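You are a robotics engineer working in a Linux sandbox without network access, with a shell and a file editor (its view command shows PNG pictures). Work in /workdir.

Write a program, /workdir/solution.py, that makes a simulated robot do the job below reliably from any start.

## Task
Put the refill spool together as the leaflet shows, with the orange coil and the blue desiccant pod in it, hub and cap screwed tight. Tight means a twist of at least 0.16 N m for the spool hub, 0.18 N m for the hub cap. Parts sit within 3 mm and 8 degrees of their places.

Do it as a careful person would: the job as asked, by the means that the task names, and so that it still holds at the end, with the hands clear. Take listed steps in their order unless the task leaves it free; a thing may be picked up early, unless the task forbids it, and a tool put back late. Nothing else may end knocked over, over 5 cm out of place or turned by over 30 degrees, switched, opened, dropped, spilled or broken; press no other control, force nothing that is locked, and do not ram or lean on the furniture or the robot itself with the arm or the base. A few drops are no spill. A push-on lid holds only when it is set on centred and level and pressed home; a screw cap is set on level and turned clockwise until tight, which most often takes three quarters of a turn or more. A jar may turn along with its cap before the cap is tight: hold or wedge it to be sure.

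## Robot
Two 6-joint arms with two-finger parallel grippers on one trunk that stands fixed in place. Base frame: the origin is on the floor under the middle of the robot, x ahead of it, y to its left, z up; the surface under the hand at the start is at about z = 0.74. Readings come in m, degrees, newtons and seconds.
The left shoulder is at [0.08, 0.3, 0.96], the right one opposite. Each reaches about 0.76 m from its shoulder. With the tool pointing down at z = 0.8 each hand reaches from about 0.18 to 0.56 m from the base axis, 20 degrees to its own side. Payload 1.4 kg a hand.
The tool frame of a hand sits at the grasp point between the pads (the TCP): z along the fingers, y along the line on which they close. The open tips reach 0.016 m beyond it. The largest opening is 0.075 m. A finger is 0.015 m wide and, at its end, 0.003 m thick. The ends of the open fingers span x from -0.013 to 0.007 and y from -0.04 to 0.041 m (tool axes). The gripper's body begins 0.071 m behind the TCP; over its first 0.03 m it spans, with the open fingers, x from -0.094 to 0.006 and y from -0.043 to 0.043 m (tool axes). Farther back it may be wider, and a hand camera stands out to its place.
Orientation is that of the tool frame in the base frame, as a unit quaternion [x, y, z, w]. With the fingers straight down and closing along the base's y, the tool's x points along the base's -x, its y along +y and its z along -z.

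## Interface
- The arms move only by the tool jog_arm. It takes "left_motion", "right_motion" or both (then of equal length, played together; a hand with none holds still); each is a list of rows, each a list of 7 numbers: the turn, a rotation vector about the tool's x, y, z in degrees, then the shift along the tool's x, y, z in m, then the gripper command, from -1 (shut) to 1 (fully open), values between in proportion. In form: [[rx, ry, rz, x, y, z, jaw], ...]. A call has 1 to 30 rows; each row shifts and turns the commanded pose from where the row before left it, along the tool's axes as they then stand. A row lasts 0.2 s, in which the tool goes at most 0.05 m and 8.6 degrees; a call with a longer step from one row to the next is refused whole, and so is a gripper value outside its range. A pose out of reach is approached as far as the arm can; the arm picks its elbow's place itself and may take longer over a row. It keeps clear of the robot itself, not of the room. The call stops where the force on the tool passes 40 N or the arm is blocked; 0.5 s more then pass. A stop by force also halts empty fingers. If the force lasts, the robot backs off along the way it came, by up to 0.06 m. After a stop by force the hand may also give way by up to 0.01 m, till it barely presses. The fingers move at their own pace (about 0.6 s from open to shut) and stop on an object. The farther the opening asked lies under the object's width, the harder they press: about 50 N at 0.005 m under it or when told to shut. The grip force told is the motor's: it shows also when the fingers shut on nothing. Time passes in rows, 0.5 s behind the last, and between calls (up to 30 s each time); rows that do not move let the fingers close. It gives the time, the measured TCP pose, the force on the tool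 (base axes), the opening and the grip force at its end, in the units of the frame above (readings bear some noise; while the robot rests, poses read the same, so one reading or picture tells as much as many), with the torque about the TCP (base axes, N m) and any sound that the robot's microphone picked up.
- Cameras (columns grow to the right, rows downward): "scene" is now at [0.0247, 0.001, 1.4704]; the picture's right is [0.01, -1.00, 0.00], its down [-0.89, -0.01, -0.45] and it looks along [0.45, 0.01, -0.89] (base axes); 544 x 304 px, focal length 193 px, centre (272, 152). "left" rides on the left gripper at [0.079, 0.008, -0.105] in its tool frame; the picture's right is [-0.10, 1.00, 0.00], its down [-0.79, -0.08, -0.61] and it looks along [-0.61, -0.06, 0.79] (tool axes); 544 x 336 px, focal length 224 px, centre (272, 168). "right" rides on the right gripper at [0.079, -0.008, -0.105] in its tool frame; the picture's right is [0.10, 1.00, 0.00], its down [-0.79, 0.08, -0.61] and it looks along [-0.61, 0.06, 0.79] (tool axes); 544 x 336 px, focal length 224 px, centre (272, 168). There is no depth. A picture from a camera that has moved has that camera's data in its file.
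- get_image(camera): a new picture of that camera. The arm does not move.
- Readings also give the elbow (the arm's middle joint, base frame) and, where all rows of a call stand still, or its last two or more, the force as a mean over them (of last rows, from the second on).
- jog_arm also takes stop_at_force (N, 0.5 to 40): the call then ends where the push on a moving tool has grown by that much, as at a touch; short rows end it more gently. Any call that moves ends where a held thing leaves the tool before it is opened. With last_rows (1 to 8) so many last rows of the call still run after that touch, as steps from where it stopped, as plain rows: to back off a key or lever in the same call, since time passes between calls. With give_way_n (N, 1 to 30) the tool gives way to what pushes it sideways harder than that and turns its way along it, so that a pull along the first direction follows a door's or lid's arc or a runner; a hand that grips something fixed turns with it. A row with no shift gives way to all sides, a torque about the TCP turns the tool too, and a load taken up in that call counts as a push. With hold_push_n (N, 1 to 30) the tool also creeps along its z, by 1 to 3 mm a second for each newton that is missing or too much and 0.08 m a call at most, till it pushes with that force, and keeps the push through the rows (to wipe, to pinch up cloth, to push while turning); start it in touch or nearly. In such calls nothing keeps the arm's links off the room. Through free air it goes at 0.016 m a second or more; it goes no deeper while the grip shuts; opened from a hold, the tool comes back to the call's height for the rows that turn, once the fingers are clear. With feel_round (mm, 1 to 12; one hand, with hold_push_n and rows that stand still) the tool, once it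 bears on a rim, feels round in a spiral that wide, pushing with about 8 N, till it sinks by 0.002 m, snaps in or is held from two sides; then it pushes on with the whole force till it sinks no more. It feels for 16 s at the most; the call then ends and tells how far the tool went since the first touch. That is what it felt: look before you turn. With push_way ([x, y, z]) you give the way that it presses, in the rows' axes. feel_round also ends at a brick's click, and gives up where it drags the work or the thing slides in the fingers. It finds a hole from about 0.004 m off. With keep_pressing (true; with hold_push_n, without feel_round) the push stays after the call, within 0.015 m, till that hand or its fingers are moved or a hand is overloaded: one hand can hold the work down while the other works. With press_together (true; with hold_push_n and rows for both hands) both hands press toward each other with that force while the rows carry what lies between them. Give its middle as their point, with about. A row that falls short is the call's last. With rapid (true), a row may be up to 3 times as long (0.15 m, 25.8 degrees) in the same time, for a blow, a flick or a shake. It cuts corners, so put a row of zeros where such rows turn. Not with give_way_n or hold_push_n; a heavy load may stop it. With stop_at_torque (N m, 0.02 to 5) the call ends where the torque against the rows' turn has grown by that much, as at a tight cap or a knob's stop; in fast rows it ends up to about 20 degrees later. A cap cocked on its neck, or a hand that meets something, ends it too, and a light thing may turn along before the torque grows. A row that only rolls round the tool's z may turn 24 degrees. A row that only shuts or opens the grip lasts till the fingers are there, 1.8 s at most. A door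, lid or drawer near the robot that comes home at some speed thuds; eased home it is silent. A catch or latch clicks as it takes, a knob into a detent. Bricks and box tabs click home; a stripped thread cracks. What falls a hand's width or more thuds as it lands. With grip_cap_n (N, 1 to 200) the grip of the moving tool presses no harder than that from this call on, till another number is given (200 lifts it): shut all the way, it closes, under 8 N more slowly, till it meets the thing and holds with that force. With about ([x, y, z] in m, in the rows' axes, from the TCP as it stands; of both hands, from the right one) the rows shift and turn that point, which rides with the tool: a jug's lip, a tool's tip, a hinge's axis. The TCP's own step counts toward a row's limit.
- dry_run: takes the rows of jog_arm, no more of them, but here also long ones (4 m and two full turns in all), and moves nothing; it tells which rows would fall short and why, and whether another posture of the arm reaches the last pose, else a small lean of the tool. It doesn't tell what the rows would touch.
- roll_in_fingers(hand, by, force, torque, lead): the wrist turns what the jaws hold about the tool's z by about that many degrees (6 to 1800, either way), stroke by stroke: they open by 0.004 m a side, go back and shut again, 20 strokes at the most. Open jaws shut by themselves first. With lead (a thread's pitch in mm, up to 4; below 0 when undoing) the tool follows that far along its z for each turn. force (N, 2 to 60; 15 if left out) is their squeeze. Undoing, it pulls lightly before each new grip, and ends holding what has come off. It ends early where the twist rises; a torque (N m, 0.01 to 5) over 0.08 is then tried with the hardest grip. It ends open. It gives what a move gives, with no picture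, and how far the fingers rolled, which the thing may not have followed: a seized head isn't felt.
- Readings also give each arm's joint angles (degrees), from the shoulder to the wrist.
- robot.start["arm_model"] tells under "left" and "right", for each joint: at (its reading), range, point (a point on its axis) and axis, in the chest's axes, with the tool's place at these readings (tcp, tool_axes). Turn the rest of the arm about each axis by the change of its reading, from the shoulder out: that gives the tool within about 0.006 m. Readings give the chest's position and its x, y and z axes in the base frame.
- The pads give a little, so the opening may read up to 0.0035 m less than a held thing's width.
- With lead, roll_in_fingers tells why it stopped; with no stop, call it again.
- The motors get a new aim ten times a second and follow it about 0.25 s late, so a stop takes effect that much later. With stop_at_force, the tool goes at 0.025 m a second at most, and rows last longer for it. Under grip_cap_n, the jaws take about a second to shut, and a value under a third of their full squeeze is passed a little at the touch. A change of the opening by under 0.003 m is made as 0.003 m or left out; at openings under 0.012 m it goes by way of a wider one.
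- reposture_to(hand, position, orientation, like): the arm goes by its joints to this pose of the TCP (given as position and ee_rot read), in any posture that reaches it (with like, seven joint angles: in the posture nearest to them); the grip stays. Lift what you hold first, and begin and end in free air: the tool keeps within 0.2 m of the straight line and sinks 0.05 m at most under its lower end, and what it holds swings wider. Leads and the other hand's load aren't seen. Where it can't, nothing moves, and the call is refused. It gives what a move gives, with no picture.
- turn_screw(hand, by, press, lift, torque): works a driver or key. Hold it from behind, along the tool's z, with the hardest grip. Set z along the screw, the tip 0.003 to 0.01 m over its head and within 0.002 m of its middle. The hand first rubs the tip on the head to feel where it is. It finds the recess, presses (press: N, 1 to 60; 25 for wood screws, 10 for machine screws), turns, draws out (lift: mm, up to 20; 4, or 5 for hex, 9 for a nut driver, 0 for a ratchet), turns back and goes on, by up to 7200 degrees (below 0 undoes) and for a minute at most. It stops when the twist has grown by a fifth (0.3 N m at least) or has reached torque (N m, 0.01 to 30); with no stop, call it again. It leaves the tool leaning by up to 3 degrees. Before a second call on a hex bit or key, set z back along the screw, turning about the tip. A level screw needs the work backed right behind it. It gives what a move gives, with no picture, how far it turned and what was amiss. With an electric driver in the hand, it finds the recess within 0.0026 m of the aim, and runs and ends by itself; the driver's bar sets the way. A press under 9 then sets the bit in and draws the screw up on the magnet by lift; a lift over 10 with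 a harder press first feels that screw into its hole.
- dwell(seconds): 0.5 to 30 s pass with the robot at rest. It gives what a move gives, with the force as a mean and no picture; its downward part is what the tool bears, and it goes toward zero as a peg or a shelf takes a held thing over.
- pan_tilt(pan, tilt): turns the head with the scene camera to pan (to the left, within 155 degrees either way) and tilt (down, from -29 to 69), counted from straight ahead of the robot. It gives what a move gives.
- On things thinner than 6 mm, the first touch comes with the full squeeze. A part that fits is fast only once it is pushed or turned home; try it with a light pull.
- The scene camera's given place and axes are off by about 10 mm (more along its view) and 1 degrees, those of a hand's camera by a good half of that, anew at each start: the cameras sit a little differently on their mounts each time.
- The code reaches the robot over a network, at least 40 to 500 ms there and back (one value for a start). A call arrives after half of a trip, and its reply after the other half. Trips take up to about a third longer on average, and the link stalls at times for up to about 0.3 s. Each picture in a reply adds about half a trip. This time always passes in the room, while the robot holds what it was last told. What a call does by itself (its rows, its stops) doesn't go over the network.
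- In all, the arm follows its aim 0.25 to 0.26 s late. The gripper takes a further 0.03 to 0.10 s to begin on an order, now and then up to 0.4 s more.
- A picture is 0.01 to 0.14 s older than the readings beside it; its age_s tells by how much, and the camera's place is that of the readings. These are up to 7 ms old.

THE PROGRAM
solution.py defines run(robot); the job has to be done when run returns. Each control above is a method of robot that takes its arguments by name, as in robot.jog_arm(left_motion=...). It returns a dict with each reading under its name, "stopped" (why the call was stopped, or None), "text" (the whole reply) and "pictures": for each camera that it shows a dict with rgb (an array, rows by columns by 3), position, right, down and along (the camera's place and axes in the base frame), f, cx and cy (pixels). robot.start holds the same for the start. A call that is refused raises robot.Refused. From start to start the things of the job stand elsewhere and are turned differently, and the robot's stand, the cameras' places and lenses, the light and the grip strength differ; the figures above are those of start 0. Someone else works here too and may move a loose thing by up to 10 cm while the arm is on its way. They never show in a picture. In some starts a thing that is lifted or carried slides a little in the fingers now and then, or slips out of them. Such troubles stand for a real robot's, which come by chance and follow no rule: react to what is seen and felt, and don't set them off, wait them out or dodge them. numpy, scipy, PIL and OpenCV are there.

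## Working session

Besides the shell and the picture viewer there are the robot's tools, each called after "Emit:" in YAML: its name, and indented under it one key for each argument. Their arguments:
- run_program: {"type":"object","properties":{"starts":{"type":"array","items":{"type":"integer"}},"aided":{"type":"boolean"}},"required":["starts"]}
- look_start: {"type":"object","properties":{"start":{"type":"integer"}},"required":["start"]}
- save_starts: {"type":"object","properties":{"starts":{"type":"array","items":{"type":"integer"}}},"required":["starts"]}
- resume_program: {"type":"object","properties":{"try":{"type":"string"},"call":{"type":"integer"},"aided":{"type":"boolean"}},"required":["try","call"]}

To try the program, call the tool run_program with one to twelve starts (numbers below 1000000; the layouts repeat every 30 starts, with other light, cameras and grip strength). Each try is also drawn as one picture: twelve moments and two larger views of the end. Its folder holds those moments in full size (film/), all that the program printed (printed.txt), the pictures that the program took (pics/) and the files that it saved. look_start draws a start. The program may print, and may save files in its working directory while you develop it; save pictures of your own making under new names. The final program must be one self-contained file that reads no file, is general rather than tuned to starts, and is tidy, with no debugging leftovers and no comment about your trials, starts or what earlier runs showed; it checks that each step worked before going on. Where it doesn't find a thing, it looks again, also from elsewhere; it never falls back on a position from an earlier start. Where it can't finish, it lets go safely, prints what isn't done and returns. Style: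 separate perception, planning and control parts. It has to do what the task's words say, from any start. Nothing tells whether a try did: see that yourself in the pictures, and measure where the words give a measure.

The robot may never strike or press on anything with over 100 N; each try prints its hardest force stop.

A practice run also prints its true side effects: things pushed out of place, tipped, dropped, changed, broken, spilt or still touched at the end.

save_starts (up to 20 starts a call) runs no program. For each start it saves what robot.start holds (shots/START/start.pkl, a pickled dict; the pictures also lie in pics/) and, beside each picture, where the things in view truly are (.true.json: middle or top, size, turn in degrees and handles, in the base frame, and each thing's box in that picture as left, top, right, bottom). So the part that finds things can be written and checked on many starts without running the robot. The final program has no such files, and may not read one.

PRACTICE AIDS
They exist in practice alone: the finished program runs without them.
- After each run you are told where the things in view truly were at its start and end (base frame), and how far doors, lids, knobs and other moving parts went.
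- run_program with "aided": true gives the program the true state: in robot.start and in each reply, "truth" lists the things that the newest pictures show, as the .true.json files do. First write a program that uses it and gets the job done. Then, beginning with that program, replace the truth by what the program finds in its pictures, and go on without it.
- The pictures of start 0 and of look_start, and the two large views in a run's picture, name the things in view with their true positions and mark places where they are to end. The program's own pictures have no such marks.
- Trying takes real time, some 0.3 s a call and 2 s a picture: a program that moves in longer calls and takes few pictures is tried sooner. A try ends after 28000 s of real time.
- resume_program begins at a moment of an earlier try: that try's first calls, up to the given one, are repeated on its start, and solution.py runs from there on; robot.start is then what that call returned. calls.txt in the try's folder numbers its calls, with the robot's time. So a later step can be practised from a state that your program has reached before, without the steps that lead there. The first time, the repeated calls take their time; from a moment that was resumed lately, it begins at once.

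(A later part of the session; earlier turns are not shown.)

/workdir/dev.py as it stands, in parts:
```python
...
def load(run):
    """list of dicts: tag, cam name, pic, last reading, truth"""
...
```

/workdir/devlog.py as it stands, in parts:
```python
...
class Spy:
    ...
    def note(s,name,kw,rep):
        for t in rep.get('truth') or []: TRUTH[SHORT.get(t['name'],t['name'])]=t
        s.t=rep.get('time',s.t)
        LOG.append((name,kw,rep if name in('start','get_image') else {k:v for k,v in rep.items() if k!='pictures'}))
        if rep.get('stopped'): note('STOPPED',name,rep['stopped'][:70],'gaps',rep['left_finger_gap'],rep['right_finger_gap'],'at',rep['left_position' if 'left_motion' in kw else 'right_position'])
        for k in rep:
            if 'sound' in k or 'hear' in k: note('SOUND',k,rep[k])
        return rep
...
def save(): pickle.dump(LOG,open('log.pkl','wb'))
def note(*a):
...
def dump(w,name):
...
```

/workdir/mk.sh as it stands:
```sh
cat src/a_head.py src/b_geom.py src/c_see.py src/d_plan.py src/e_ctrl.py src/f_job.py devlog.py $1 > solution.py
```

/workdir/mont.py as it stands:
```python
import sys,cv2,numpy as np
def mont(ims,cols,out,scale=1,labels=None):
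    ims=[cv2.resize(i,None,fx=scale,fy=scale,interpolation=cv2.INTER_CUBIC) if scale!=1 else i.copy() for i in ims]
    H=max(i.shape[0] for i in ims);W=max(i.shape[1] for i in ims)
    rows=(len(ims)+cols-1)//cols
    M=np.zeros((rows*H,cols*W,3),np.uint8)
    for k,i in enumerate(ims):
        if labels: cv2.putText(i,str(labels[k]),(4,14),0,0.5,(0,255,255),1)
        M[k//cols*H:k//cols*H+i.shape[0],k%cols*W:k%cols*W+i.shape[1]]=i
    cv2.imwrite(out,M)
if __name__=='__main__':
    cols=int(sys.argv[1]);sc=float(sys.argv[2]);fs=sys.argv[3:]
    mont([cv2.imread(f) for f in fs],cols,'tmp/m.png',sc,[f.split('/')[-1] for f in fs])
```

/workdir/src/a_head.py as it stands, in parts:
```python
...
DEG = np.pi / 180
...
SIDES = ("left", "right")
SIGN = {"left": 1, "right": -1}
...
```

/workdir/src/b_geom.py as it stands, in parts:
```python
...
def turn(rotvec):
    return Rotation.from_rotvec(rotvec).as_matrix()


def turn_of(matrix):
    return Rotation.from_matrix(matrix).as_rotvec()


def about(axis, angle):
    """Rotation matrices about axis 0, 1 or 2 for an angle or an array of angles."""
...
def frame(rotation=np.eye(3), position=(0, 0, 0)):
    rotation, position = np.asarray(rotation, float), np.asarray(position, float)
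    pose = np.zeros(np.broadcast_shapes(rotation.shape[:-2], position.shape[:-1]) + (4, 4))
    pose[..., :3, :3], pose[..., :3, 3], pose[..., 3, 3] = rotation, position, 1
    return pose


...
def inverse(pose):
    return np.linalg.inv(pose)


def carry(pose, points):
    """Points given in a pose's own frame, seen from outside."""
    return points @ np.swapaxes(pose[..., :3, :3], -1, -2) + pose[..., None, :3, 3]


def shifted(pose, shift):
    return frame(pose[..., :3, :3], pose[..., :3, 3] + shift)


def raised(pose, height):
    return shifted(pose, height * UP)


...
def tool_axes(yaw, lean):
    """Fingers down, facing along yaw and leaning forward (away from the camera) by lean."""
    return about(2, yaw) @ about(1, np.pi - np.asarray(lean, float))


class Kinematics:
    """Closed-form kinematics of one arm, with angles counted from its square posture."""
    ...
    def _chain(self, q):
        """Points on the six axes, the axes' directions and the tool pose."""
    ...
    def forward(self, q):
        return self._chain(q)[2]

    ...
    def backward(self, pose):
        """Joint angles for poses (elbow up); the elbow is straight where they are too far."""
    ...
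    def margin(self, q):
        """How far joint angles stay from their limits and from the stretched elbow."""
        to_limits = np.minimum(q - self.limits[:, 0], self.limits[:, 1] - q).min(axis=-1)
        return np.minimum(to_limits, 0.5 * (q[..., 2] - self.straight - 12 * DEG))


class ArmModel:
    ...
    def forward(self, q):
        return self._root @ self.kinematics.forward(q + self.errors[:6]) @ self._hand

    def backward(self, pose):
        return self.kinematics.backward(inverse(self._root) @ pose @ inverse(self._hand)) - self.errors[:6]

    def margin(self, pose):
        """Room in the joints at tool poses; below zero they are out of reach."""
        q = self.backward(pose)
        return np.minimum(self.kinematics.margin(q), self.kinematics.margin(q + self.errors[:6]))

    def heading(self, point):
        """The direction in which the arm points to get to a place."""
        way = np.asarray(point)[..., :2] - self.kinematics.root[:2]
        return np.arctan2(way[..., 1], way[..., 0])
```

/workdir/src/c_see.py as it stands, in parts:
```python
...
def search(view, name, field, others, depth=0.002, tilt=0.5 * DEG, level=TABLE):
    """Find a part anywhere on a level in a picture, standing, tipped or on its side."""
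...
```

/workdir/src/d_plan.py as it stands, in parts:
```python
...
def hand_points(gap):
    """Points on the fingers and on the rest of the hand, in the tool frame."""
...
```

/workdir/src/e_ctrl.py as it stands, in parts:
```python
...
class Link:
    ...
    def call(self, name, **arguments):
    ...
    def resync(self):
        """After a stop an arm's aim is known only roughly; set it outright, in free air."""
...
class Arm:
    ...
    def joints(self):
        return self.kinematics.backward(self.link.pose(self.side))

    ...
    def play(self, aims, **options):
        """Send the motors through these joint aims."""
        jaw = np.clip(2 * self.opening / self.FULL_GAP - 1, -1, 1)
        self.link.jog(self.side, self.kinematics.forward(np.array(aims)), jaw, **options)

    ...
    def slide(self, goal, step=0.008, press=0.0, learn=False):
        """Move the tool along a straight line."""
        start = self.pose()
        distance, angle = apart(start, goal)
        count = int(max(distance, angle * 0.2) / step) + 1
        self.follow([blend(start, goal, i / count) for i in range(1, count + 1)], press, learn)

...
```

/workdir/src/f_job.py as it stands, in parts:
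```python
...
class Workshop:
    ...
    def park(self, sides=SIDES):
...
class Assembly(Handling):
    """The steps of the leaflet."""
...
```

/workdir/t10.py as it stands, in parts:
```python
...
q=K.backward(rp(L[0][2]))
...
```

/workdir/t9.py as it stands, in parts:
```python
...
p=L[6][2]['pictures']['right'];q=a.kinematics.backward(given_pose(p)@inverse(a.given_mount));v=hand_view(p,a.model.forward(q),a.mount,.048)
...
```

```bash
cd /workdir; cat > aims4.py <<'E'
from off import *
def pose(r,side): return frame(Rotation.from_quat(r[side+'_ee_rot']).as_matrix(),r[side+'_position'])
d='runs/'+sys.argv[1];s=sys.argv[2]
L=pickle.load(open(d+'/log.pkl','rb'));st=L[0][2]
K=Kinematics(st['arm_model'][s],np.round(st['chest position'],3));A=pose(st,s);rows=[]
for n,(name,kw,r) in enumerate(L):
    if s+'_motion' in kw:
        for row in kw[s+'_motion']: A=A@frame(turn(np.array(row[:3])*DEG),row[3:6])
        P=pose(r,s);q=K.backward(P);e=(K.backward(A)-q)/DEG
        raw=np.array(r[s+'_joint angles'])[[0,1,3,4,5,6]]
        rows.append((n,*((A-P)[:3,3]*1000),*e,q[2]/DEG,*(raw*[-1,1,1,1,1,1]-K.SQUARE/DEG-q/DEG)))
    if r.get('stopped'): A=pose(r,s)
rows=np.array(rows)
from PIL import Image,ImageDraw
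im=Image.new('RGB',(1500,1000),'white');D=ImageDraw.Draw(im)
for k,(col,sc,nm) in enumerate([(1,8,'dx'),(2,8,'dy'),(3,8,'dz'),(5,20,'e1'),(6,20,'e2'),(7,20,'e3'),(10,1,'q2'),(13,60,'raw-q2')]):
    y0=60+k*122;D.line((0,y0,1500,y0),fill='gray');D.text((0,y0-50),nm,fill='black')
    for r in rows: x=r[0]*1500/rows[-1,0];y=y0-np.clip(r[col]*sc,-60,60);D.ellipse((x-2,y-2,x+2,y+2),fill='blue')
for n in range(0,int(rows[-1,0]),50): D.text((n*1500/rows[-1,0],985),str(n),fill='black')
im.save('tmp/m.png')
E
python3 aims4.py 036_start17 left
```

```text
(no output)
```

View /workdir/tmp/m.png

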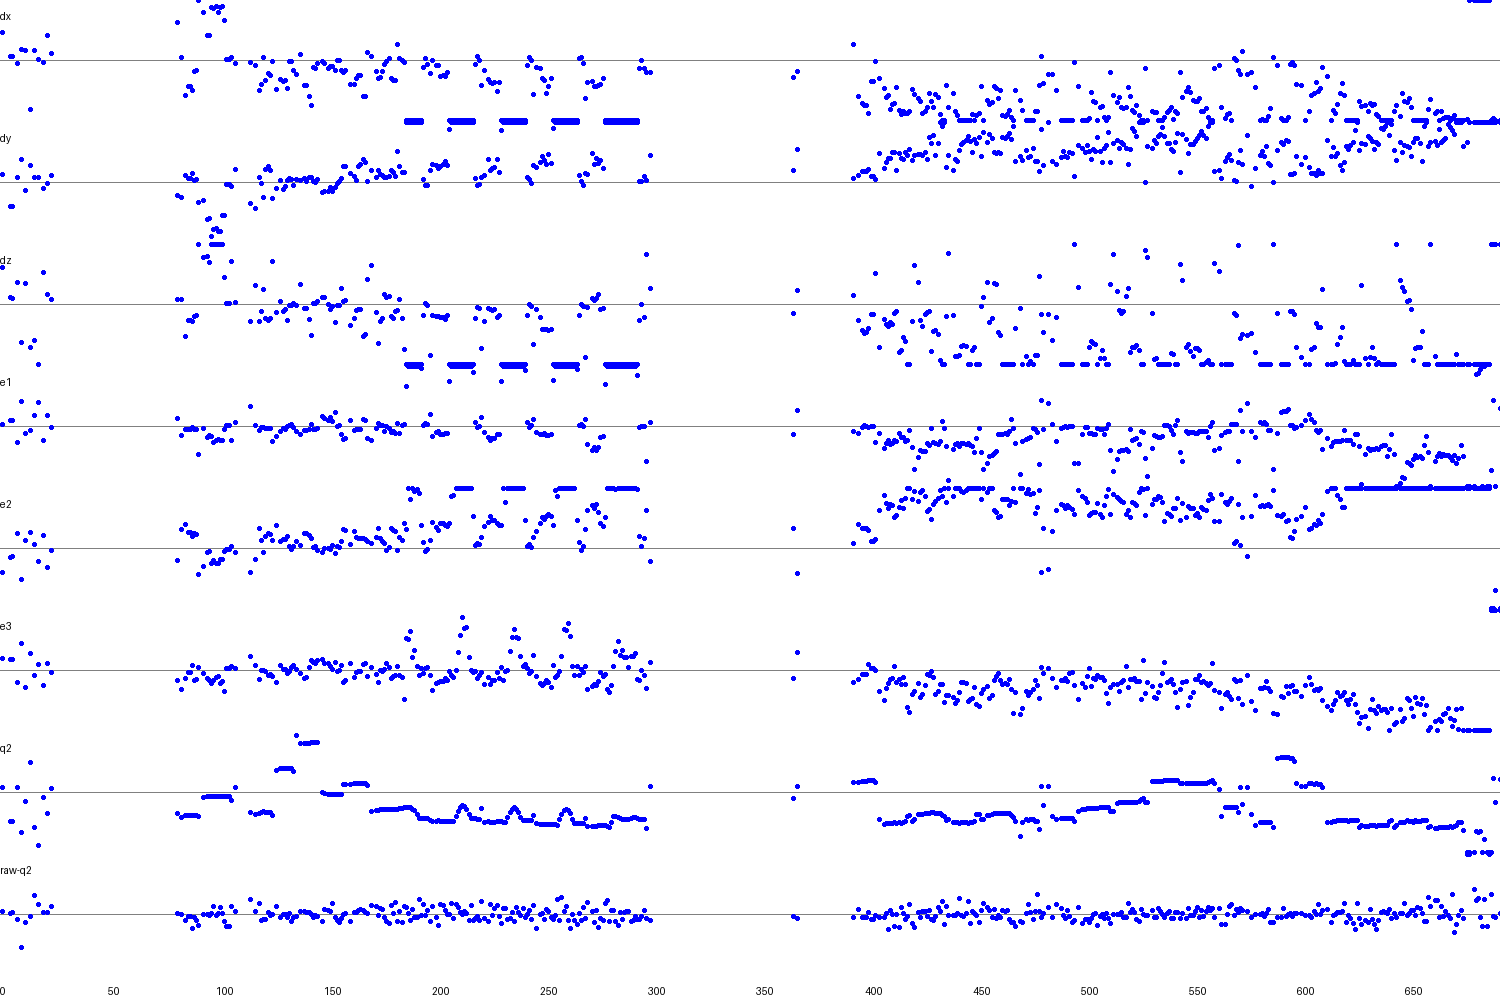

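```bash
cd /workdir; python3 - <<'E'
import pickle,numpy as np
for d in ('036_start13','036_start16'):
  L=pickle.load(open('runs/%s/log.pkl'%d,'rb'))
  for n,(name,kw,r) in enumerate(L):
    if name=='reposture_to':
        s=kw['hand'];p=L[n-1][2]
        print(n,s,'dt %.1f'%(r['time']-p['time']),kw['position'],r[s+'_position'],kw['like'],r[s+'_joint angles'],[l for l in r['text'].split('\n') if not l.startswith(('left_','right_','chest','time','head'))])
E
cat exp13.py | head -40
```

```text
262 left dt 0.8 [0.2444, 0.5326, 0.9556] [0.2444, 0.5325, 0.9556] [-48.9, 12.0, 0.0, 96.4, 68.3, 93.6, -5.1] [-48.9, 12.0, 0.0, 96.4, 68.3, 93.6, -5.1] []
263 right dt 0.8 [0.2551, -0.5158, 0.9594] [0.2553, -0.5161, 0.9595] [-47.8, 12.9, 0.0, 94.7, 71.4, 89.5, -2.8] [-47.7, 12.9, 0.0, 94.7, 71.3, 89.5, -2.8] []
338 left dt 0.8 [0.2453, 0.5307, 0.9564] [0.2454, 0.5306, 0.9563] [-48.6, 11.7, 0.0, 96.6, 68.3, 93.2, -5.4] [-48.6, 11.7, 0.0, 96.6, 68.3, 93.2, -5.4] []
339 right dt 0.9 [0.2566, -0.5172, 0.9587] [0.2568, -0.5174, 0.9586] [-47.7, 13.4, 0.0, 94.3, 71.4, 89.5, -2.6] [-47.7, 13.4, 0.0, 94.3, 71.3, 89.5, -2.6] []
358 left dt 0.8 [0.2455, 0.5308, 0.9564] [0.2455, 0.5308, 0.9564] [-48.6, 11.8, 0.0, 96.6, 68.3, 93.2, -5.4] [-48.6, 11.8, 0.0, 96.6, 68.3, 93.2, -5.4] []
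359 right dt 0.8 [0.2572, -0.5173, 0.9581] [0.2574, -0.5176, 0.9581] [-47.7, 13.6, 0.0, 94.2, 71.3, 89.4, -2.6] [-47.7, 13.5, 0.0, 94.2, 71.2, 89.5, -2.6] []
303 left dt 0.8 [0.2571, 0.523, 0.9614] [0.2571, 0.523, 0.9614] [-47.9, 12.4, 0.0, 94.6, 69.9, 90.6, -1.5] [-47.9, 12.4, 0.0, 94.6, 69.9, 90.6, -1.5] []
304 right dt 0.8 [0.2554, -0.5253, 0.9613] [0.2558, -0.5255, 0.9614] [-47.7, 12.2, 0.0, 94.8, 69.5, 92.3, -0.5] [-47.7, 12.2, 0.0, 94.8, 69.4, 92.3, -0.5] []
def run(robot):
    w=Assembly(Spy(robot))
    try:
        w.prepare();dump(w,'base')
        V={'A':(Grip(0.0065,0,.051,.069,30),TOP_LEANS),'B':(Grip(0.0065,0,.051,.069,60),TOP_LEANS),'C':(Grip(0.008,0,.051,.069,30),TOP_LEANS[:1]),'D':(Grip(0.008,0,.051,.069,10),TOP_LEANS[:1])}
        for k in 'ABCD'*4:
            GRIPS['flange'],leans=V[k]
            try:
                w.free_hands()
                if w.link.adrift: w.park();w.link.resync()
                w.find('flange')
                places,spare=w.planner.spots('flange',0.012)
                arm,plan=w.fetch('flange',np.array([standing(p) for p in places]),-10*spare,leans=leans)
                p=arm.pose()
                for j in range(2):
                    w.go(arm,shifted(p,(-0.03,0.05*(1-2*j),0.06)));w.check_hold(arm)
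                w.put_on_table(arm,plan.target,plan.place)
                note('RESULT',k,'ok')
            except Trouble as t: note('RESULT',k,t)
        w.withdraw()
    except Exception: note(traceback.format_exc())
    finally: save()
```

```bash
cd /workdir; cat > exp14.py <<'E'
def run(robot):
    w=Assembly(Spy(robot))
    try:
        w.park();arm=w.arms['left'];K=arm.kinematics;link=w.link
        q0=np.array([-20,42,-27,-35,0,0])*DEG;P=K.forward(q0);note('P',P[:3,3])
        arm.slide(P,0.03)
        def probe(tag):
            r=[]
            for s in (1,-1):
                arm.play([q0+s*3*DEG*np.array([1,1,-1,1,1,1])]*3+[q0]*5);r.append(arm.joints())
            q=np.mean(r,axis=0);note('probe',tag,(q-q0)/DEG,(K.forward(q)-P)[:3,3]*1000)
        probe('start');probe('again')
        for i in range(20): arm.play([q0]*4)
        probe('still')
        rng=np.random.default_rng(0)
        for i in range(20): arm.play([q0+np.array([0.3,-1.5,0.6,-1,0,0])*DEG]*3+[q0])
        probe('jitter')
        for i in range(20): arm.play([q0+np.array([0.3,-1.5,0.6,-1,0,0])*DEG]*3+[q0+np.array([0,-1,2,-1,0,0])*DEG*(i%2)])
        probe('jitter2')
        for i in range(10): arm.slide(raised(P,0.03*(1-i%2)),0.002)
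        probe('slides')
        for i in range(10): arm.slide(P@frame(about(0,15*DEG*(1-i%2))),0.004)
        probe('tilts')
        link.adrift={'left'};link.resync();probe('resynced');probe('again')
        r=link.call('dry_run',left_motion=[[0,0,0,0.1,0,0,1],[0,0,0,0.1,0,0,1],[0,0,0,0.1,0,0,1],[0,0,0,0.1,0,0,1],[0,0,0,0.1,0,0,1]]);note(r.keys(),r['text'])
    except Exception: note(traceback.format_exc())
    finally: save()
E
sh mk.sh exp14.py
```

```text
(no output)
```

Emit:
run_program:
  starts: [17]
  aided: true

```text
start 17: the program ran to its end; ended at 229 s after 103 calls; force stops 0; side effects: none; picture: runs/037_start17/film.png
truly, at the start (base frame, m): spool base middle [0.569, -0.11, 0.748], turned 22.0 degrees; filament coil middle [0.576, 0.188, 0.757], turned -156.0 degrees; desiccant pod middle [0.411, -0.205, 0.765], turned 102.0 degrees; top flange middle [0.621, -0.303, 0.746], turned -102.0 degrees; spool hub middle [0.4, -0.092, 0.76], turned 98.0 degrees; hub cap middle [0.468, -0.452, 0.75], turned -166.0 degrees
truly, at the end (base frame, m): spool base middle [0.569, -0.11, 0.748], turned 22.0 degrees; filament coil middle [0.576, 0.188, 0.757], turned -156.0 degrees; desiccant pod middle [0.411, -0.205, 0.765], turned 102.0 degrees; top flange middle [0.621, -0.303, 0.746], turned -102.0 degrees; spool hub middle [0.4, -0.092, 0.76], turned 98.0 degrees; hub cap middle [0.468, -0.452, 0.75], turned -166.0 degrees; spool leaflet middle [0.888, -0.103, 0.873], turned -85.0 degrees
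```

```bash
cd /workdir; cat runs/037*/out.txt
```

```text
2 8s P [0.52 0.13 0.91]
5 17s probe start [-0.19  0.16  0.46 -0.44  0.1   0.18] [-0.77 -1.25 -3.36]
7 22s probe again [-0.09  0.61 -1.06  0.59  0.1   0.2 ] [ 1.23 -1.1  -0.  ]
29 56s probe still [-0.02  0.89 -1.34  0.95  0.05  0.04] [ 0.91 -0.36 -1.12]
51 90s probe jitter [-0.06  0.01  0.2   0.34  0.04  0.01] [-2.26  0.45 -1.3 ]
73 124s probe jitter2 [ 0.12  0.56 -0.64  0.6  -0.13 -0.19] [-0.01  0.8  -1.78]
85 173s probe slides [ 0.16 -0.36  1.16 -0.65 -0.15  0.1 ] [-1.55  1.5  -2.52]
97 219s probe tilts [ 0.07  0.18  0.77 -0.47  0.06  0.17] [-1.2   1.09 -5.08]
100 224s probe resynced [ 0.04 -0.1   0.95 -0.57 -0.11 -0.01] [-1.5   0.59 -3.64]
102 229s probe again [ 0.17  0.07  0.46 -0.17 -0.06 -0.21] [-0.77  1.8  -2.78]
103 229s dict_keys(['stopped', 'text', 'left hand would fall short', 'truth', 'pictures']) left hand would fall short: row 4, 5 (row 4: the arm would meet the robot's body; short by 0.07 m and 0.0 degrees; no clear posture reaches the last pose from here)
```

```bash
cd /workdir; cat > exp15.py <<'E'
import re
def run(robot):
    w=Assembly(Spy(robot));out=[]
    try:
        w.park();link=w.link;rng=np.random.default_rng(1)
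        for side,count in (('left',420),('right',80)):
            arm=w.arms[side];K=arm.kinematics;M=arm.model
            arm.slide(frame(tool_axes(0,10*DEG),(0.42,0.25*SIGN[side],0.95)),0.03)
            n=0
            while n<count:
                p=np.array([0.40,SIGN[side]*rng.uniform(-0.28,0.56),rng.choice([rng.uniform(0.755,0.85),rng.uniform(0.85,1.02)])])
                R=tool_axes(M.heading(p-[0.1,0,0])+rng.uniform(-105,105)*DEG,rng.uniform(-55,55)*DEG)
                path=shifted(frame(R,p),np.outer(np.arange(27),(-0.01,0,0)))
                ok=M.margin(path)>2*DEG
                first=np.argmax(ok)
                if not ok.any() or first>10: continue
                last=first+np.argmin(np.append(ok[first:],False))
                path=path[first:last]
                if len(path)<5 or path[-1,0,3]>0.33: continue
                a=link.aims[side];qa,qb=K.backward(a),K.backward(path[0])
                poses=np.concatenate([[a],K.forward(qa+np.outer((1/3,2/3),qb-qa)),path])
                st=inverse(poses[:-1])@poses[1:]
                rows=np.column_stack([turn_of(st[:,:3,:3])/DEG,st[:,:3,3],np.ones(len(st))])
                try: r=link.call('dry_run',**{side+'_motion':rows.tolist()})
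                except Trouble as t: note(t);continue
                out.append((side,poses[1:],K.backward(poses[1:]),r['text']));n+=1
            w.park()
        pickle.dump((out,robot.start['arm_model']),open('map.pkl','wb'))
    except Exception: note(traceback.format_exc())
    finally: save()
E
sh mk.sh exp15.py
```

```text
(no output)
```

Emit:
run_program:
  starts: [19]

```text
start 19: the program ran to its end; ended at 48 s after 506 calls; force stops 0; side effects: none; picture: runs/038_start19/film.png
truly, at the start (base frame, m): spool base middle [0.508, -0.076, 0.748], turned 3.0 degrees; filament coil middle [0.472, 0.25, 0.757], turned 30.0 degrees; desiccant pod middle [0.344, -0.15, 0.765], turned -90.0 degrees; top flange middle [0.468, -0.261, 0.746], turned -110.0 degrees; spool hub middle [0.285, 0.094, 0.76], turned -14.0 degrees; hub cap middle [0.375, 0.055, 0.75], turned -51.0 degrees
truly, at the end (base frame, m): spool base middle [0.508, -0.076, 0.748], turned 3.0 degrees; filament coil middle [0.472, 0.25, 0.757], turned 30.0 degrees; desiccant pod middle [0.344, -0.15, 0.765], turned -90.0 degrees; top flange middle [0.468, -0.261, 0.746], turned -110.0 degrees; spool hub middle [0.285, 0.094, 0.76], turned -14.0 degrees; hub cap middle [0.375, 0.055, 0.75], turned -51.0 degrees
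```

```bash
cd /workdir; cat runs/038*/out.txt | head; python3 - <<'E'
import pickle,re,collections
out,m=pickle.load(open('runs/038_start19/map.pkl','rb'))
C=collections.Counter(re.sub(r'-?\d+\.?\d*(, )?','',o[3])[:200] for o in out)
for k,c in C.most_common(): print(c,k)
print([o[3] for o in out[:5]])
E
```

```text
220 left hand would fall short: row  (row : the arm would meet the robot's body; short by  m and  degrees; no clear posture reaches the last pose from here)
172 every row is in reach
58 left hand would fall short: row  (row : the arm would meet the robot's body; short by  m and  degrees; no clear posture reaches the last pose from here; it does with the tool turned by [] degrees abou
40 right hand would fall short: row  (row : the arm would meet the robot's body; short by  m and  degrees; no clear posture reaches the last pose from here)
7 right hand would fall short: row  (row : the arm would meet the robot's body; short by  m and  degrees; no clear posture reaches the last pose from here; it does with the tool turned by [] degrees abo
3 left hand would fall short: row  (row : the arm would meet the other arm; short by  m and  degrees; no clear posture reaches the last pose from here)
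["left hand would fall short: row 23, 24, 25, 26, 27, 28, 29 (row 23: the arm would meet the robot's body; short by 0.004 m and 0.0 degrees; no clear posture reaches the last pose from here; it does with the tool turned by [-5.0, 14.0, 2.0] degrees about the base axes)", 'every row is in reach', "left hand would fall short: row 17, 18, 19, 20, 21 (row 17: the arm would meet the robot's body; short by 0.012 m and 0.0 degrees; no clear posture reaches the last pose from here)", "left hand would fall short: row 26, 27, 28 (row 26: the arm would meet the robot's body; short by 0.006 m and 0.0 degrees; no clear posture reaches the last pose from here)", "left hand would fall short: row 19, 20, 21, 22, 23, 24 (row 19: the arm would meet the robot's body; short by 0.004 m and 0.0 degrees; no clear posture reaches the last pose from here)"]
```

```bash
cd /workdir; cat > t16.py <<'E'
from off import *
from PIL import Image,ImageDraw
out,m=pickle.load(open('runs/038_start19/map.pkl','rb'))
K={s:Kinematics(m[s],np.array([0,0,.96])) for s in SIDES}
OK=[];BD=[]
for side,poses,q,text in out:
    f=re.search(r"\(row (\d+): the arm would meet the (\w+)",text)
    k=int(f[1])-1 if f else len(poses)
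    if f and (f[2]!='robot' or k<3): continue
    OK+=[(side,poses[i],q[i]) for i in range(2,k)]
    if f:
        short=float(re.search(r'short by ([\d.]+) m',text)[1]);P=shifted(poses[k],(min(short,0.012),0,0));BD.append((side,P,K[side].backward(P)))
def pts(side,P,q):
    cam=carry(P,np.mgrid[0.057:0.101:2j,-0.028:0.028:2j,-0.127:-0.085:2j].reshape(3,-1).T)
    body=carry(P,np.mgrid[-0.094:0.006:2j,-0.05:0.05:2j,-0.1:-0.071:2j].reshape(3,-1).T)
    ch=K[side]._chain(q)[0]
    return [x*[1,SIGN[side],1] for x in (cam,body,np.array([ch[4]]),np.array([ch[3]]),P[None,:3,3])]
if __name__=='__main__':
  print(len(OK),len(BD))
  im=Image.new('RGB',(1600,1000),'white');D=ImageDraw.Draw(im)
  for j,(S,off) in enumerate(((OK,0),(BD,500))):
    for o in S:
        for c,p in zip(('red','blue','green','orange','black'),pts(*o)):
            p=p[p[:,0].argmin()]
            if p[0]>.3: continue
            for x,y in ((100+(p[1]+.4)*900,off+480-(p[0])*1500),(1100+p[0]*1500,off+480-(p[2]-.74)*1000)): D.ellipse((x-1.5,y-1.5,x+1.5,y+1.5),fill=c)
    for v in np.arange(0,.31,.05): D.line((80,off+480-v*1500,1000,off+480-v*1500),fill='gray');D.text((40,off+475-v*1500),'%.2f'%v,fill='black');D.line((1100+v*1500,off,1100+v*1500,off+480),fill='gray')
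    for v in np.arange(-.4,.61,.1): D.text((100+(v+.4)*900,off+485),'%.1f'%v,fill='black')
    for v in np.arange(.75,1.21,.05): D.text((1060,off+475-(v-.74)*1000),'%.2f'%v,fill='black')
  im.save('tmp/m.png')
E
python3 t16.py
```

```text
10048 325
```

View /workdir/tmp/m.png

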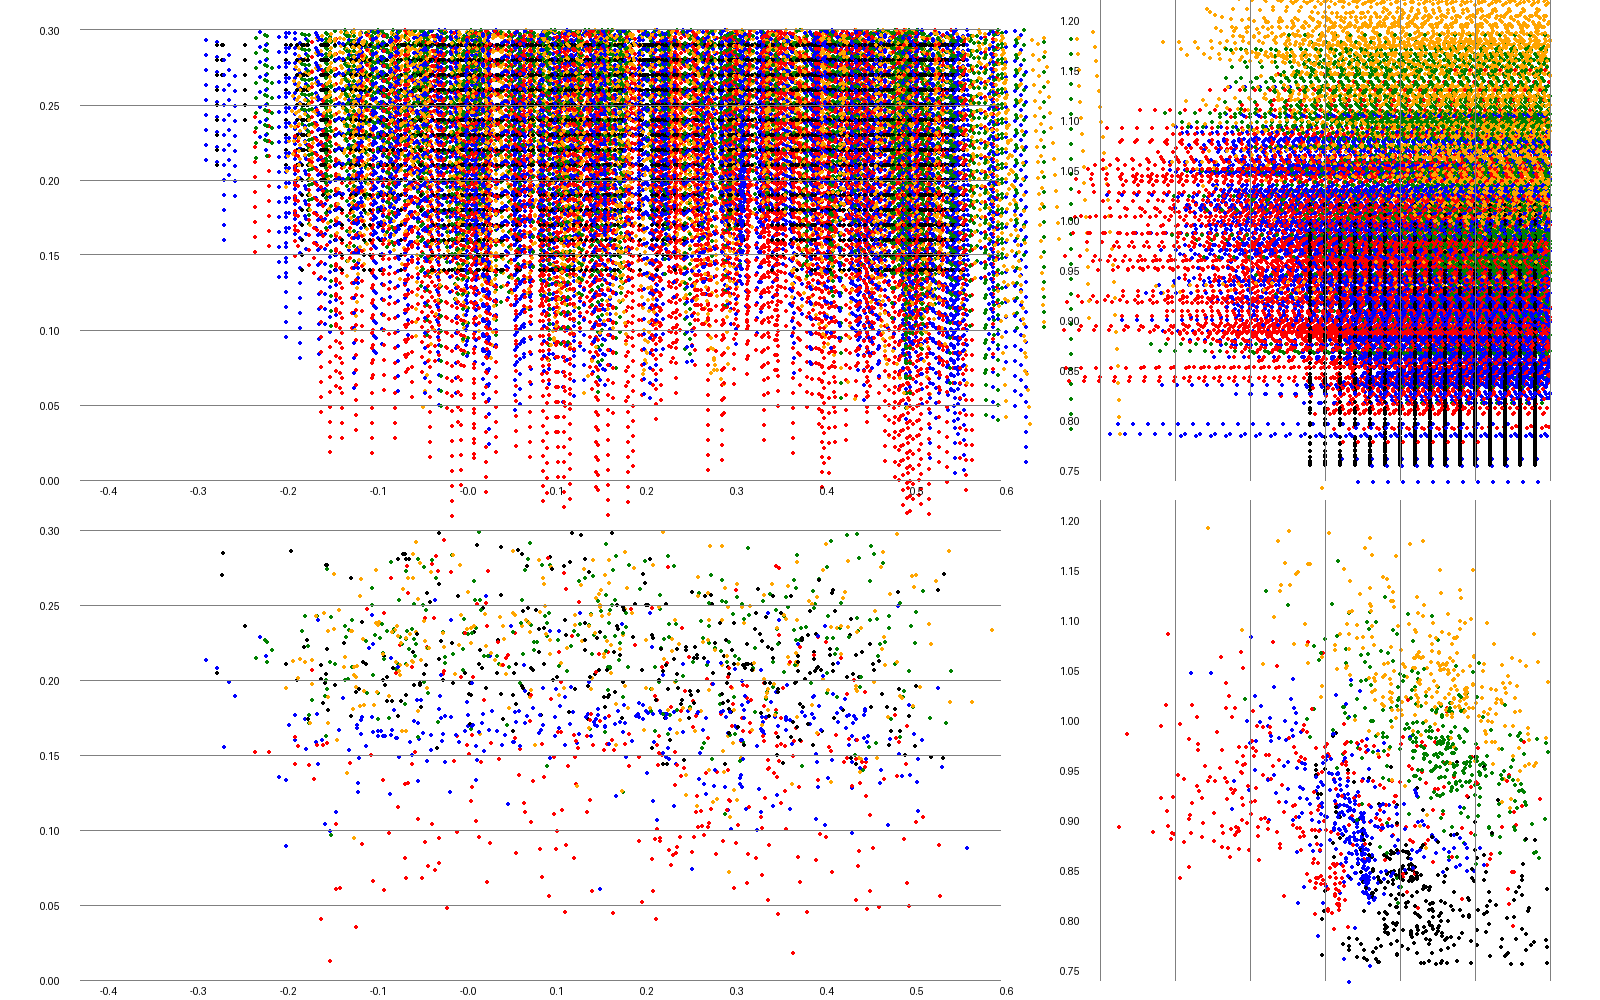

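```bash
cd /workdir; cat > t17.py <<'E'
from t16 import *
HP=np.vstack(hand_points(0.075))
def feats(S):
    P=np.array([o[1] for o in S]);sg=np.array([SIGN[o[0]] for o in S]);q=np.array([o[2] for o in S])
    X=carry(P,HP);X[...,1]*=sg[:,None];q=q.copy();q[:,0]*=sg
    return X,q,P
Xo,qo,Po=feats(OK);Xb,qb,Pb=feats(BD)
def bar(X,top=0.87,side=0.4): 
    return np.linalg.norm(np.maximum(np.stack([X[...,0]-0.16,abs(X[...,1])-side,X[...,2]-top],-1),0),axis=-1).min(-1)
def upper(X,q):
    ch=K['left']._chain(q)[0];a,b=ch[0]-[0,0,.06],ch[2]
    out=[]
    for a,b in ((ch[0]-[0,0,.08],ch[1]),(ch[1],ch[2])):
        d=(b-a)[:,None];t=np.clip(((X-a[:,None])*d).sum(-1)/(d*d).sum(-1),0,1)
        out.append(np.linalg.norm(X-a[:,None]-t[...,None]*d,axis=-1).min(-1))
    return out
np.set_printoptions(precision=3)
for top in (.86,.87,.88,.89):
    b=bar(Xb,top);u=np.minimum(*upper(Xb,qb));far=u>.09
    print(top,far.sum(),np.percentile(b[far],[0,10,50,90,95,99,100]),'ok',np.percentile(bar(Xo,top),[0,.5,1,2,5]))
b=bar(Xb,.87);u1,u2=upper(Xb,qb)
for i in np.argsort(-b)[:70]: print('%.3f %.3f %.3f'%(b[i],u1[i],u2[i]),Pb[i,:3,3],(qb[i]/DEG).round())
E
python3 t17.py
```

```text
0.86 243 [0.    0.    0.004 0.019 0.026 0.034 0.044] ok [0.    0.    0.    0.    0.008]
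0.87 243 [0.    0.    0.003 0.017 0.023 0.034 0.044] ok [0.    0.    0.    0.    0.004]
0.88 243 [0.    0.    0.002 0.017 0.023 0.034 0.044] ok [0. 0. 0. 0. 0.]
0.89 243 [0.    0.    0.001 0.016 0.023 0.034 0.044] ok [0. 0. 0. 0. 0.]
0.100 0.031 0.031 [0.238 0.305 0.958] [ -5. -42.  49. -37.  12.  20.]
0.100 0.051 0.051 [0.157 0.316 0.987] [  8. -41.  38.  -6. -11. -51.]
0.097 0.022 0.015 [0.155 0.213 0.984] [ -6. -63.  50. -20. -37. -44.]
0.075 0.047 0.047 [0.25  0.175 0.963] [-38. -47.  57. -58.   8.   8.]
0.073 0.067 0.067 [ 0.144 -0.44   0.955] [ 23. -33.  49. -16. -19.  93.]
0.072 0.041 0.041 [ 0.157 -0.477  0.913] [ 57. -31.  54. -49. -10. -20.]
0.067 0.012 0.011 [0.194 0.231 0.953] [-18. -51.  53. -32. -14. -23.]
0.067 0.043 0.043 [0.245 0.329 0.923] [ -1. -40.  56. -45.  19.  31.]
0.067 0.042 0.042 [0.238 0.289 0.886] [ -3. -17.  50. -42.   2.  12.]
0.066 0.045 0.045 [0.256 0.348 0.953] [ -5. -47.  57. -48.  31.  33.]
0.065 0.051 0.046 [0.15  0.352 0.951] [ 57.  -1.  37.  -4. -12.  18.]
0.064 0.048 0.048 [ 0.165 -0.299  0.95 ] [ 22. -23.  42. -11.   6. -34.]
0.063 0.047 0.047 [0.144 0.226 0.95 ] [-61. -31.  44. -12.   1. -51.]
0.060 0.042 0.034 [0.211 0.325 0.932] [ 10. -28.  45. -29.   1.   5.]
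0.058 0.046 0.046 [0.144 0.23  0.945] [ -1. -17.  45. -10. -15.  38.]
0.055 0.050 0.050 [0.179 0.301 0.942] [ 20. -33.  47. -14.   1.  69.]
0.052 0.047 0.047 [0.169 0.309 0.938] [-29. -16.  45. -12.  12. -36.]
0.045 0.025 0.025 [ 0.215 -0.348  0.875] [ 18. -27.  58. -46.   6.  21.]
0.044 0.029 0.031 [0.215 0.271 0.91 ] [  3. -51.  63. -42. -21. -32.]
0.044 0.177 0.160 [ 0.149 -0.524  0.809] [ 41.  16.  50. -61. -26.  76.]
0.043 0.046 0.046 [0.225 0.354 0.878] [ 19. -14.  50. -42.   0.   4.]
0.040 0.058 0.007 [0.147 0.249 0.926] [-36. -27.  48. -19.   0. -12.]
0.040 0.050 0.050 [0.145 0.359 0.926] [ 19. -28.  48. -18.   1. -32.]
0.037 0.174 0.168 [0.176 0.499 0.77 ] [ 56.  13.  54. -68. -10. -85.]
0.036 0.173 0.167 [0.26  0.415 0.764] [ 40.  15.  55. -70.   1.  90.]
0.035 0.037 0.037 [ 0.221 -0.241  0.883] [-21. -17.  51. -42.   1.   9.]
0.035 0.037 0.037 [0.175 0.415 0.891] [ 47. -14.  47. -36.   0.   8.]
0.035 0.044 0.045 [ 0.261 -0.332  0.887] [  2. -33.  62. -58. -14. -24.]
0.032 0.040 0.040 [0.198 0.344 0.915] [-13. -52.  63. -32.  38.  57.]
0.030 0.163 0.154 [0.196 0.507 0.79 ] [ 19.  32.  55. -78.  48. -77.]
0.030 0.045 0.045 [0.186 0.298 0.916] [-17. -46.  57. -26.  24.  57.]
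0.029 0.169 0.155 [0.241 0.435 0.787] [ 33.   9.  52. -59.  20.  99.]
0.027 0.166 0.179 [0.271 0.538 0.802] [ 49.   9.  53. -95.  -1.  -2.]
0.027 0.140 0.147 [0.166 0.489 0.77 ] [ 56.  13.  54. -72.  -4. -46.]
0.027 0.166 0.165 [0.258 0.413 0.814] [ 63.  26.  44. -52. -34.  59.]
0.026 0.150 0.155 [0.15  0.495 0.829] [ 46.   7.  48. -50.  11. -66.]
0.025 0.166 0.159 [0.213 0.466 0.803] [ 59.   9.  50. -58.  -1.  71.]
0.024 0.153 0.145 [0.166 0.479 0.782] [ 38.  31.  38. -49.  17. -40.]
0.024 0.143 0.146 [0.182 0.474 0.849] [ 49.  -5.  50. -44.  22.  91.]
0.023 0.117 0.119 [0.219 0.447 0.83 ] [ 36. -11.  61. -67.  19.  48.]
0.023 0.149 0.144 [0.181 0.483 0.827] [ 57.  -3.  53. -58. -13. -60.]
0.023 0.152 0.152 [0.156 0.505 0.863] [ 27.  21.  44. -41.  43. -56.]
0.023 0.163 0.155 [0.194 0.488 0.825] [ 18.  23.  49. -55.  40. -64.]
0.022 0.050 0.059 [0.265 0.205 0.92 ] [-33. -51.  70. -70.  15.  12.]
0.022 0.138 0.138 [ 0.224 -0.456  0.756] [ 38.  12.  62. -85. -20. -60.]
0.021 0.051 0.051 [0.157 0.393 0.908] [ 17. -30.  54. -23.   6. -78.]
0.021 0.144 0.147 [0.191 0.469 0.848] [ 35.  -3.  51. -47.   7. -81.]
0.021 0.165 0.153 [ 0.246 -0.417  0.805] [ 65.  33.  39. -46.  34. -48.]
0.021 0.143 0.144 [0.256 0.368 0.84 ] [ 54.  22.  43. -41. -33.  50.]
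0.020 0.019 0.019 [ 0.214 -0.238  0.872] [-20. -30.  61. -49.   7.  20.]
0.019 0.126 0.127 [0.204 0.437 0.868] [ 46. -12.  50. -45.  10.  58.]
0.018 0.048 0.048 [0.198 0.372 0.813] [ 26.   3.  54. -53.   0.  -4.]
0.018 0.159 0.154 [0.211 0.459 0.767] [ 39.  13.  56. -70.  -5. -78.]
0.018 0.031 0.031 [0.193 0.264 0.861] [ -7.  -9.  52. -38.  -2.  19.]
0.018 0.182 0.162 [0.238 0.139 0.759] [ -27.   22.   49.  -64.  -35. -103.]
0.017 0.136 0.121 [0.182 0.457 0.851] [ 31.  20.  34. -31.  17. -35.]
0.017 0.276 0.207 [ 0.256 -0.002  0.806] [-66.  45.  -4. -31.   9. -40.]
0.017 0.321 0.232 [ 0.239 -0.109  0.782] [-68.  50. -13. -45.  -4. -31.]
0.016 0.041 0.041 [0.209 0.297 0.841] [  5. -12.  58. -48.   1.  25.]
0.016 0.044 0.052 [0.25  0.207 0.87 ] [-29. -31.  66. -67.   7.  11.]
0.016 0.205 0.196 [0.246 0.07  0.803] [-58.  26.  26. -50.   2. -44.]
0.016 0.144 0.148 [0.246 0.389 0.82 ] [ 46.   7.  51. -52. -12.  65.]
0.016 0.164 0.153 [0.23  0.434 0.78 ] [ 51.  14.  52. -64.  -3.  60.]
0.016 0.048 0.048 [0.16  0.378 0.903] [ 44. -41.  58. -30. -16. -51.]
0.015 0.250 0.217 [0.257 0.045 0.788] [-56.  26.  28. -58.  -6. -59.]
0.015 0.163 0.154 [0.247 0.182 0.779] [-42.  13.  52. -66.  -1. -63.]
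0.015 0.233 0.146 [0.248 0.075 0.842] [-66.  47.  -2. -13.  21. -30.]
0.015 0.123 0.119 [0.219 0.394 0.776] [ 48.  34.  36. -45. -13.  26.]
0.015 0.150 0.108 [ 0.23  -0.387  0.844] [ 59.  40.  28. -21.  31. -26.]
0.015 0.147 0.142 [ 0.251 -0.229  0.79 ] [-23.   3.  58. -61.  12.  95.]
```

```bash
cd /workdir; cat > t18.py <<'E'
from t16 import *
def feats(S):
    P=np.array([o[1] for o in S]);return P
Po,Pb=feats(OK),feats(BD)
H=np.vstack([np.mgrid[0.057:0.101:2j,-0.028:0.028:2j,-0.127:-0.085:2j].reshape(3,-1).T,np.mgrid[-0.094:0.006:2j,-0.05:0.05:2j,-0.2:-0.071:3j].reshape(3,-1).T,[(0,-.04,.016),(0,.04,.016)]])
def rooms(P):
    x,y,z=np.moveaxis(carry(P,H),-1,0);y=abs(y)
    bar=np.linalg.norm(np.maximum([x-0.16,y-0.46,z-0.87],0),axis=0).min(-1)
    post=np.linalg.norm([x-0.07,y-0.3,np.maximum(z-1.0,0)],axis=0).min(-1)
    return bar,post
np.set_printoptions(precision=3)
b,p=rooms(Pb);bo,po=rooms(Po)
for cb in (.015,.02,.025,.03):
  for cp in (.06,.07,.08,.09):
    r=np.minimum(b-cb,p-cp);ro=np.minimum(bo-cb,po-cp)
    print(cb,cp,'missed',(r>0).sum(),np.sort(r)[-4:],'ok lost %.2f'%(ro<0).mean())
r=np.minimum(b-.02,p-.07)
for i in np.argsort(-r)[:8]: print(b[i],p[i],Pb[i,:3,3],(BD[i][2]/DEG).round())
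E
python3 t18.py
```

```text
0.015 0.06 missed 63 [0.009 0.009 0.009 0.01 ] ok lost 0.12
0.015 0.07 missed 52 [0.009 0.009 0.009 0.01 ] ok lost 0.13
0.015 0.08 missed 52 [0.009 0.009 0.009 0.01 ] ok lost 0.14
0.015 0.09 missed 51 [0.007 0.009 0.009 0.01 ] ok lost 0.15
0.02 0.06 missed 17 [0.004 0.004 0.005 0.009] ok lost 0.15
0.02 0.07 missed 9 [0.004 0.004 0.004 0.005] ok lost 0.15
0.02 0.08 missed 9 [0.004 0.004 0.004 0.005] ok lost 0.16
0.02 0.09 missed 8 [0.004 0.004 0.004 0.005] ok lost 0.17
0.025 0.06 missed 8 [0.003 0.004 0.004 0.009] ok lost 0.17
0.025 0.07 missed 0 [-0.001 -0.001 -0.001 -0.   ] ok lost 0.18
0.025 0.08 missed 0 [-0.001 -0.001 -0.001 -0.   ] ok lost 0.19
0.025 0.09 missed 0 [-0.001 -0.001 -0.001 -0.   ] ok lost 0.19
0.03 0.06 missed 8 [0.003 0.004 0.004 0.009] ok lost 0.20
0.03 0.07 missed 0 [-0.006 -0.006 -0.005 -0.001] ok lost 0.20
0.03 0.08 missed 0 [-0.006 -0.006 -0.006 -0.005] ok lost 0.21
0.03 0.09 missed 0 [-0.006 -0.006 -0.006 -0.005] ok lost 0.22
0.024658508362892878 0.191224033048128 [ 0.225 -0.128  0.789] [-62.  38.  13. -76. -29. -46.]
0.024047256732294103 0.1612664394693457 [0.23  0.434 0.78 ] [ 51.  14.  52. -64.  -3.  60.]
0.02399698822514404 0.09458131291287168 [ 0.201 -0.155  0.852] [-77.  52. -33. -20.  -4. -80.]
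0.023825590660774932 0.14002875210531632 [ 0.23  -0.387  0.844] [-59.  40.  28. -21.  31. -26.]
0.021971601378762307 0.19296116006888428 [0.24  0.117 0.81 ] [-50.  11.  44. -57.  -7. -68.]
0.02193549767840841 0.08021442763239697 [0.157 0.393 0.908] [ 17. -30.  54. -23.   6. -78.]
0.021934795694712628 0.1639066492533913 [0.156 0.505 0.863] [ 27.  21.  44. -41.  43. -56.]
0.021030020955595613 0.16904924217303147 [ 0.246 -0.417  0.805] [-65.  33.  39. -46.  34. -48.]
```

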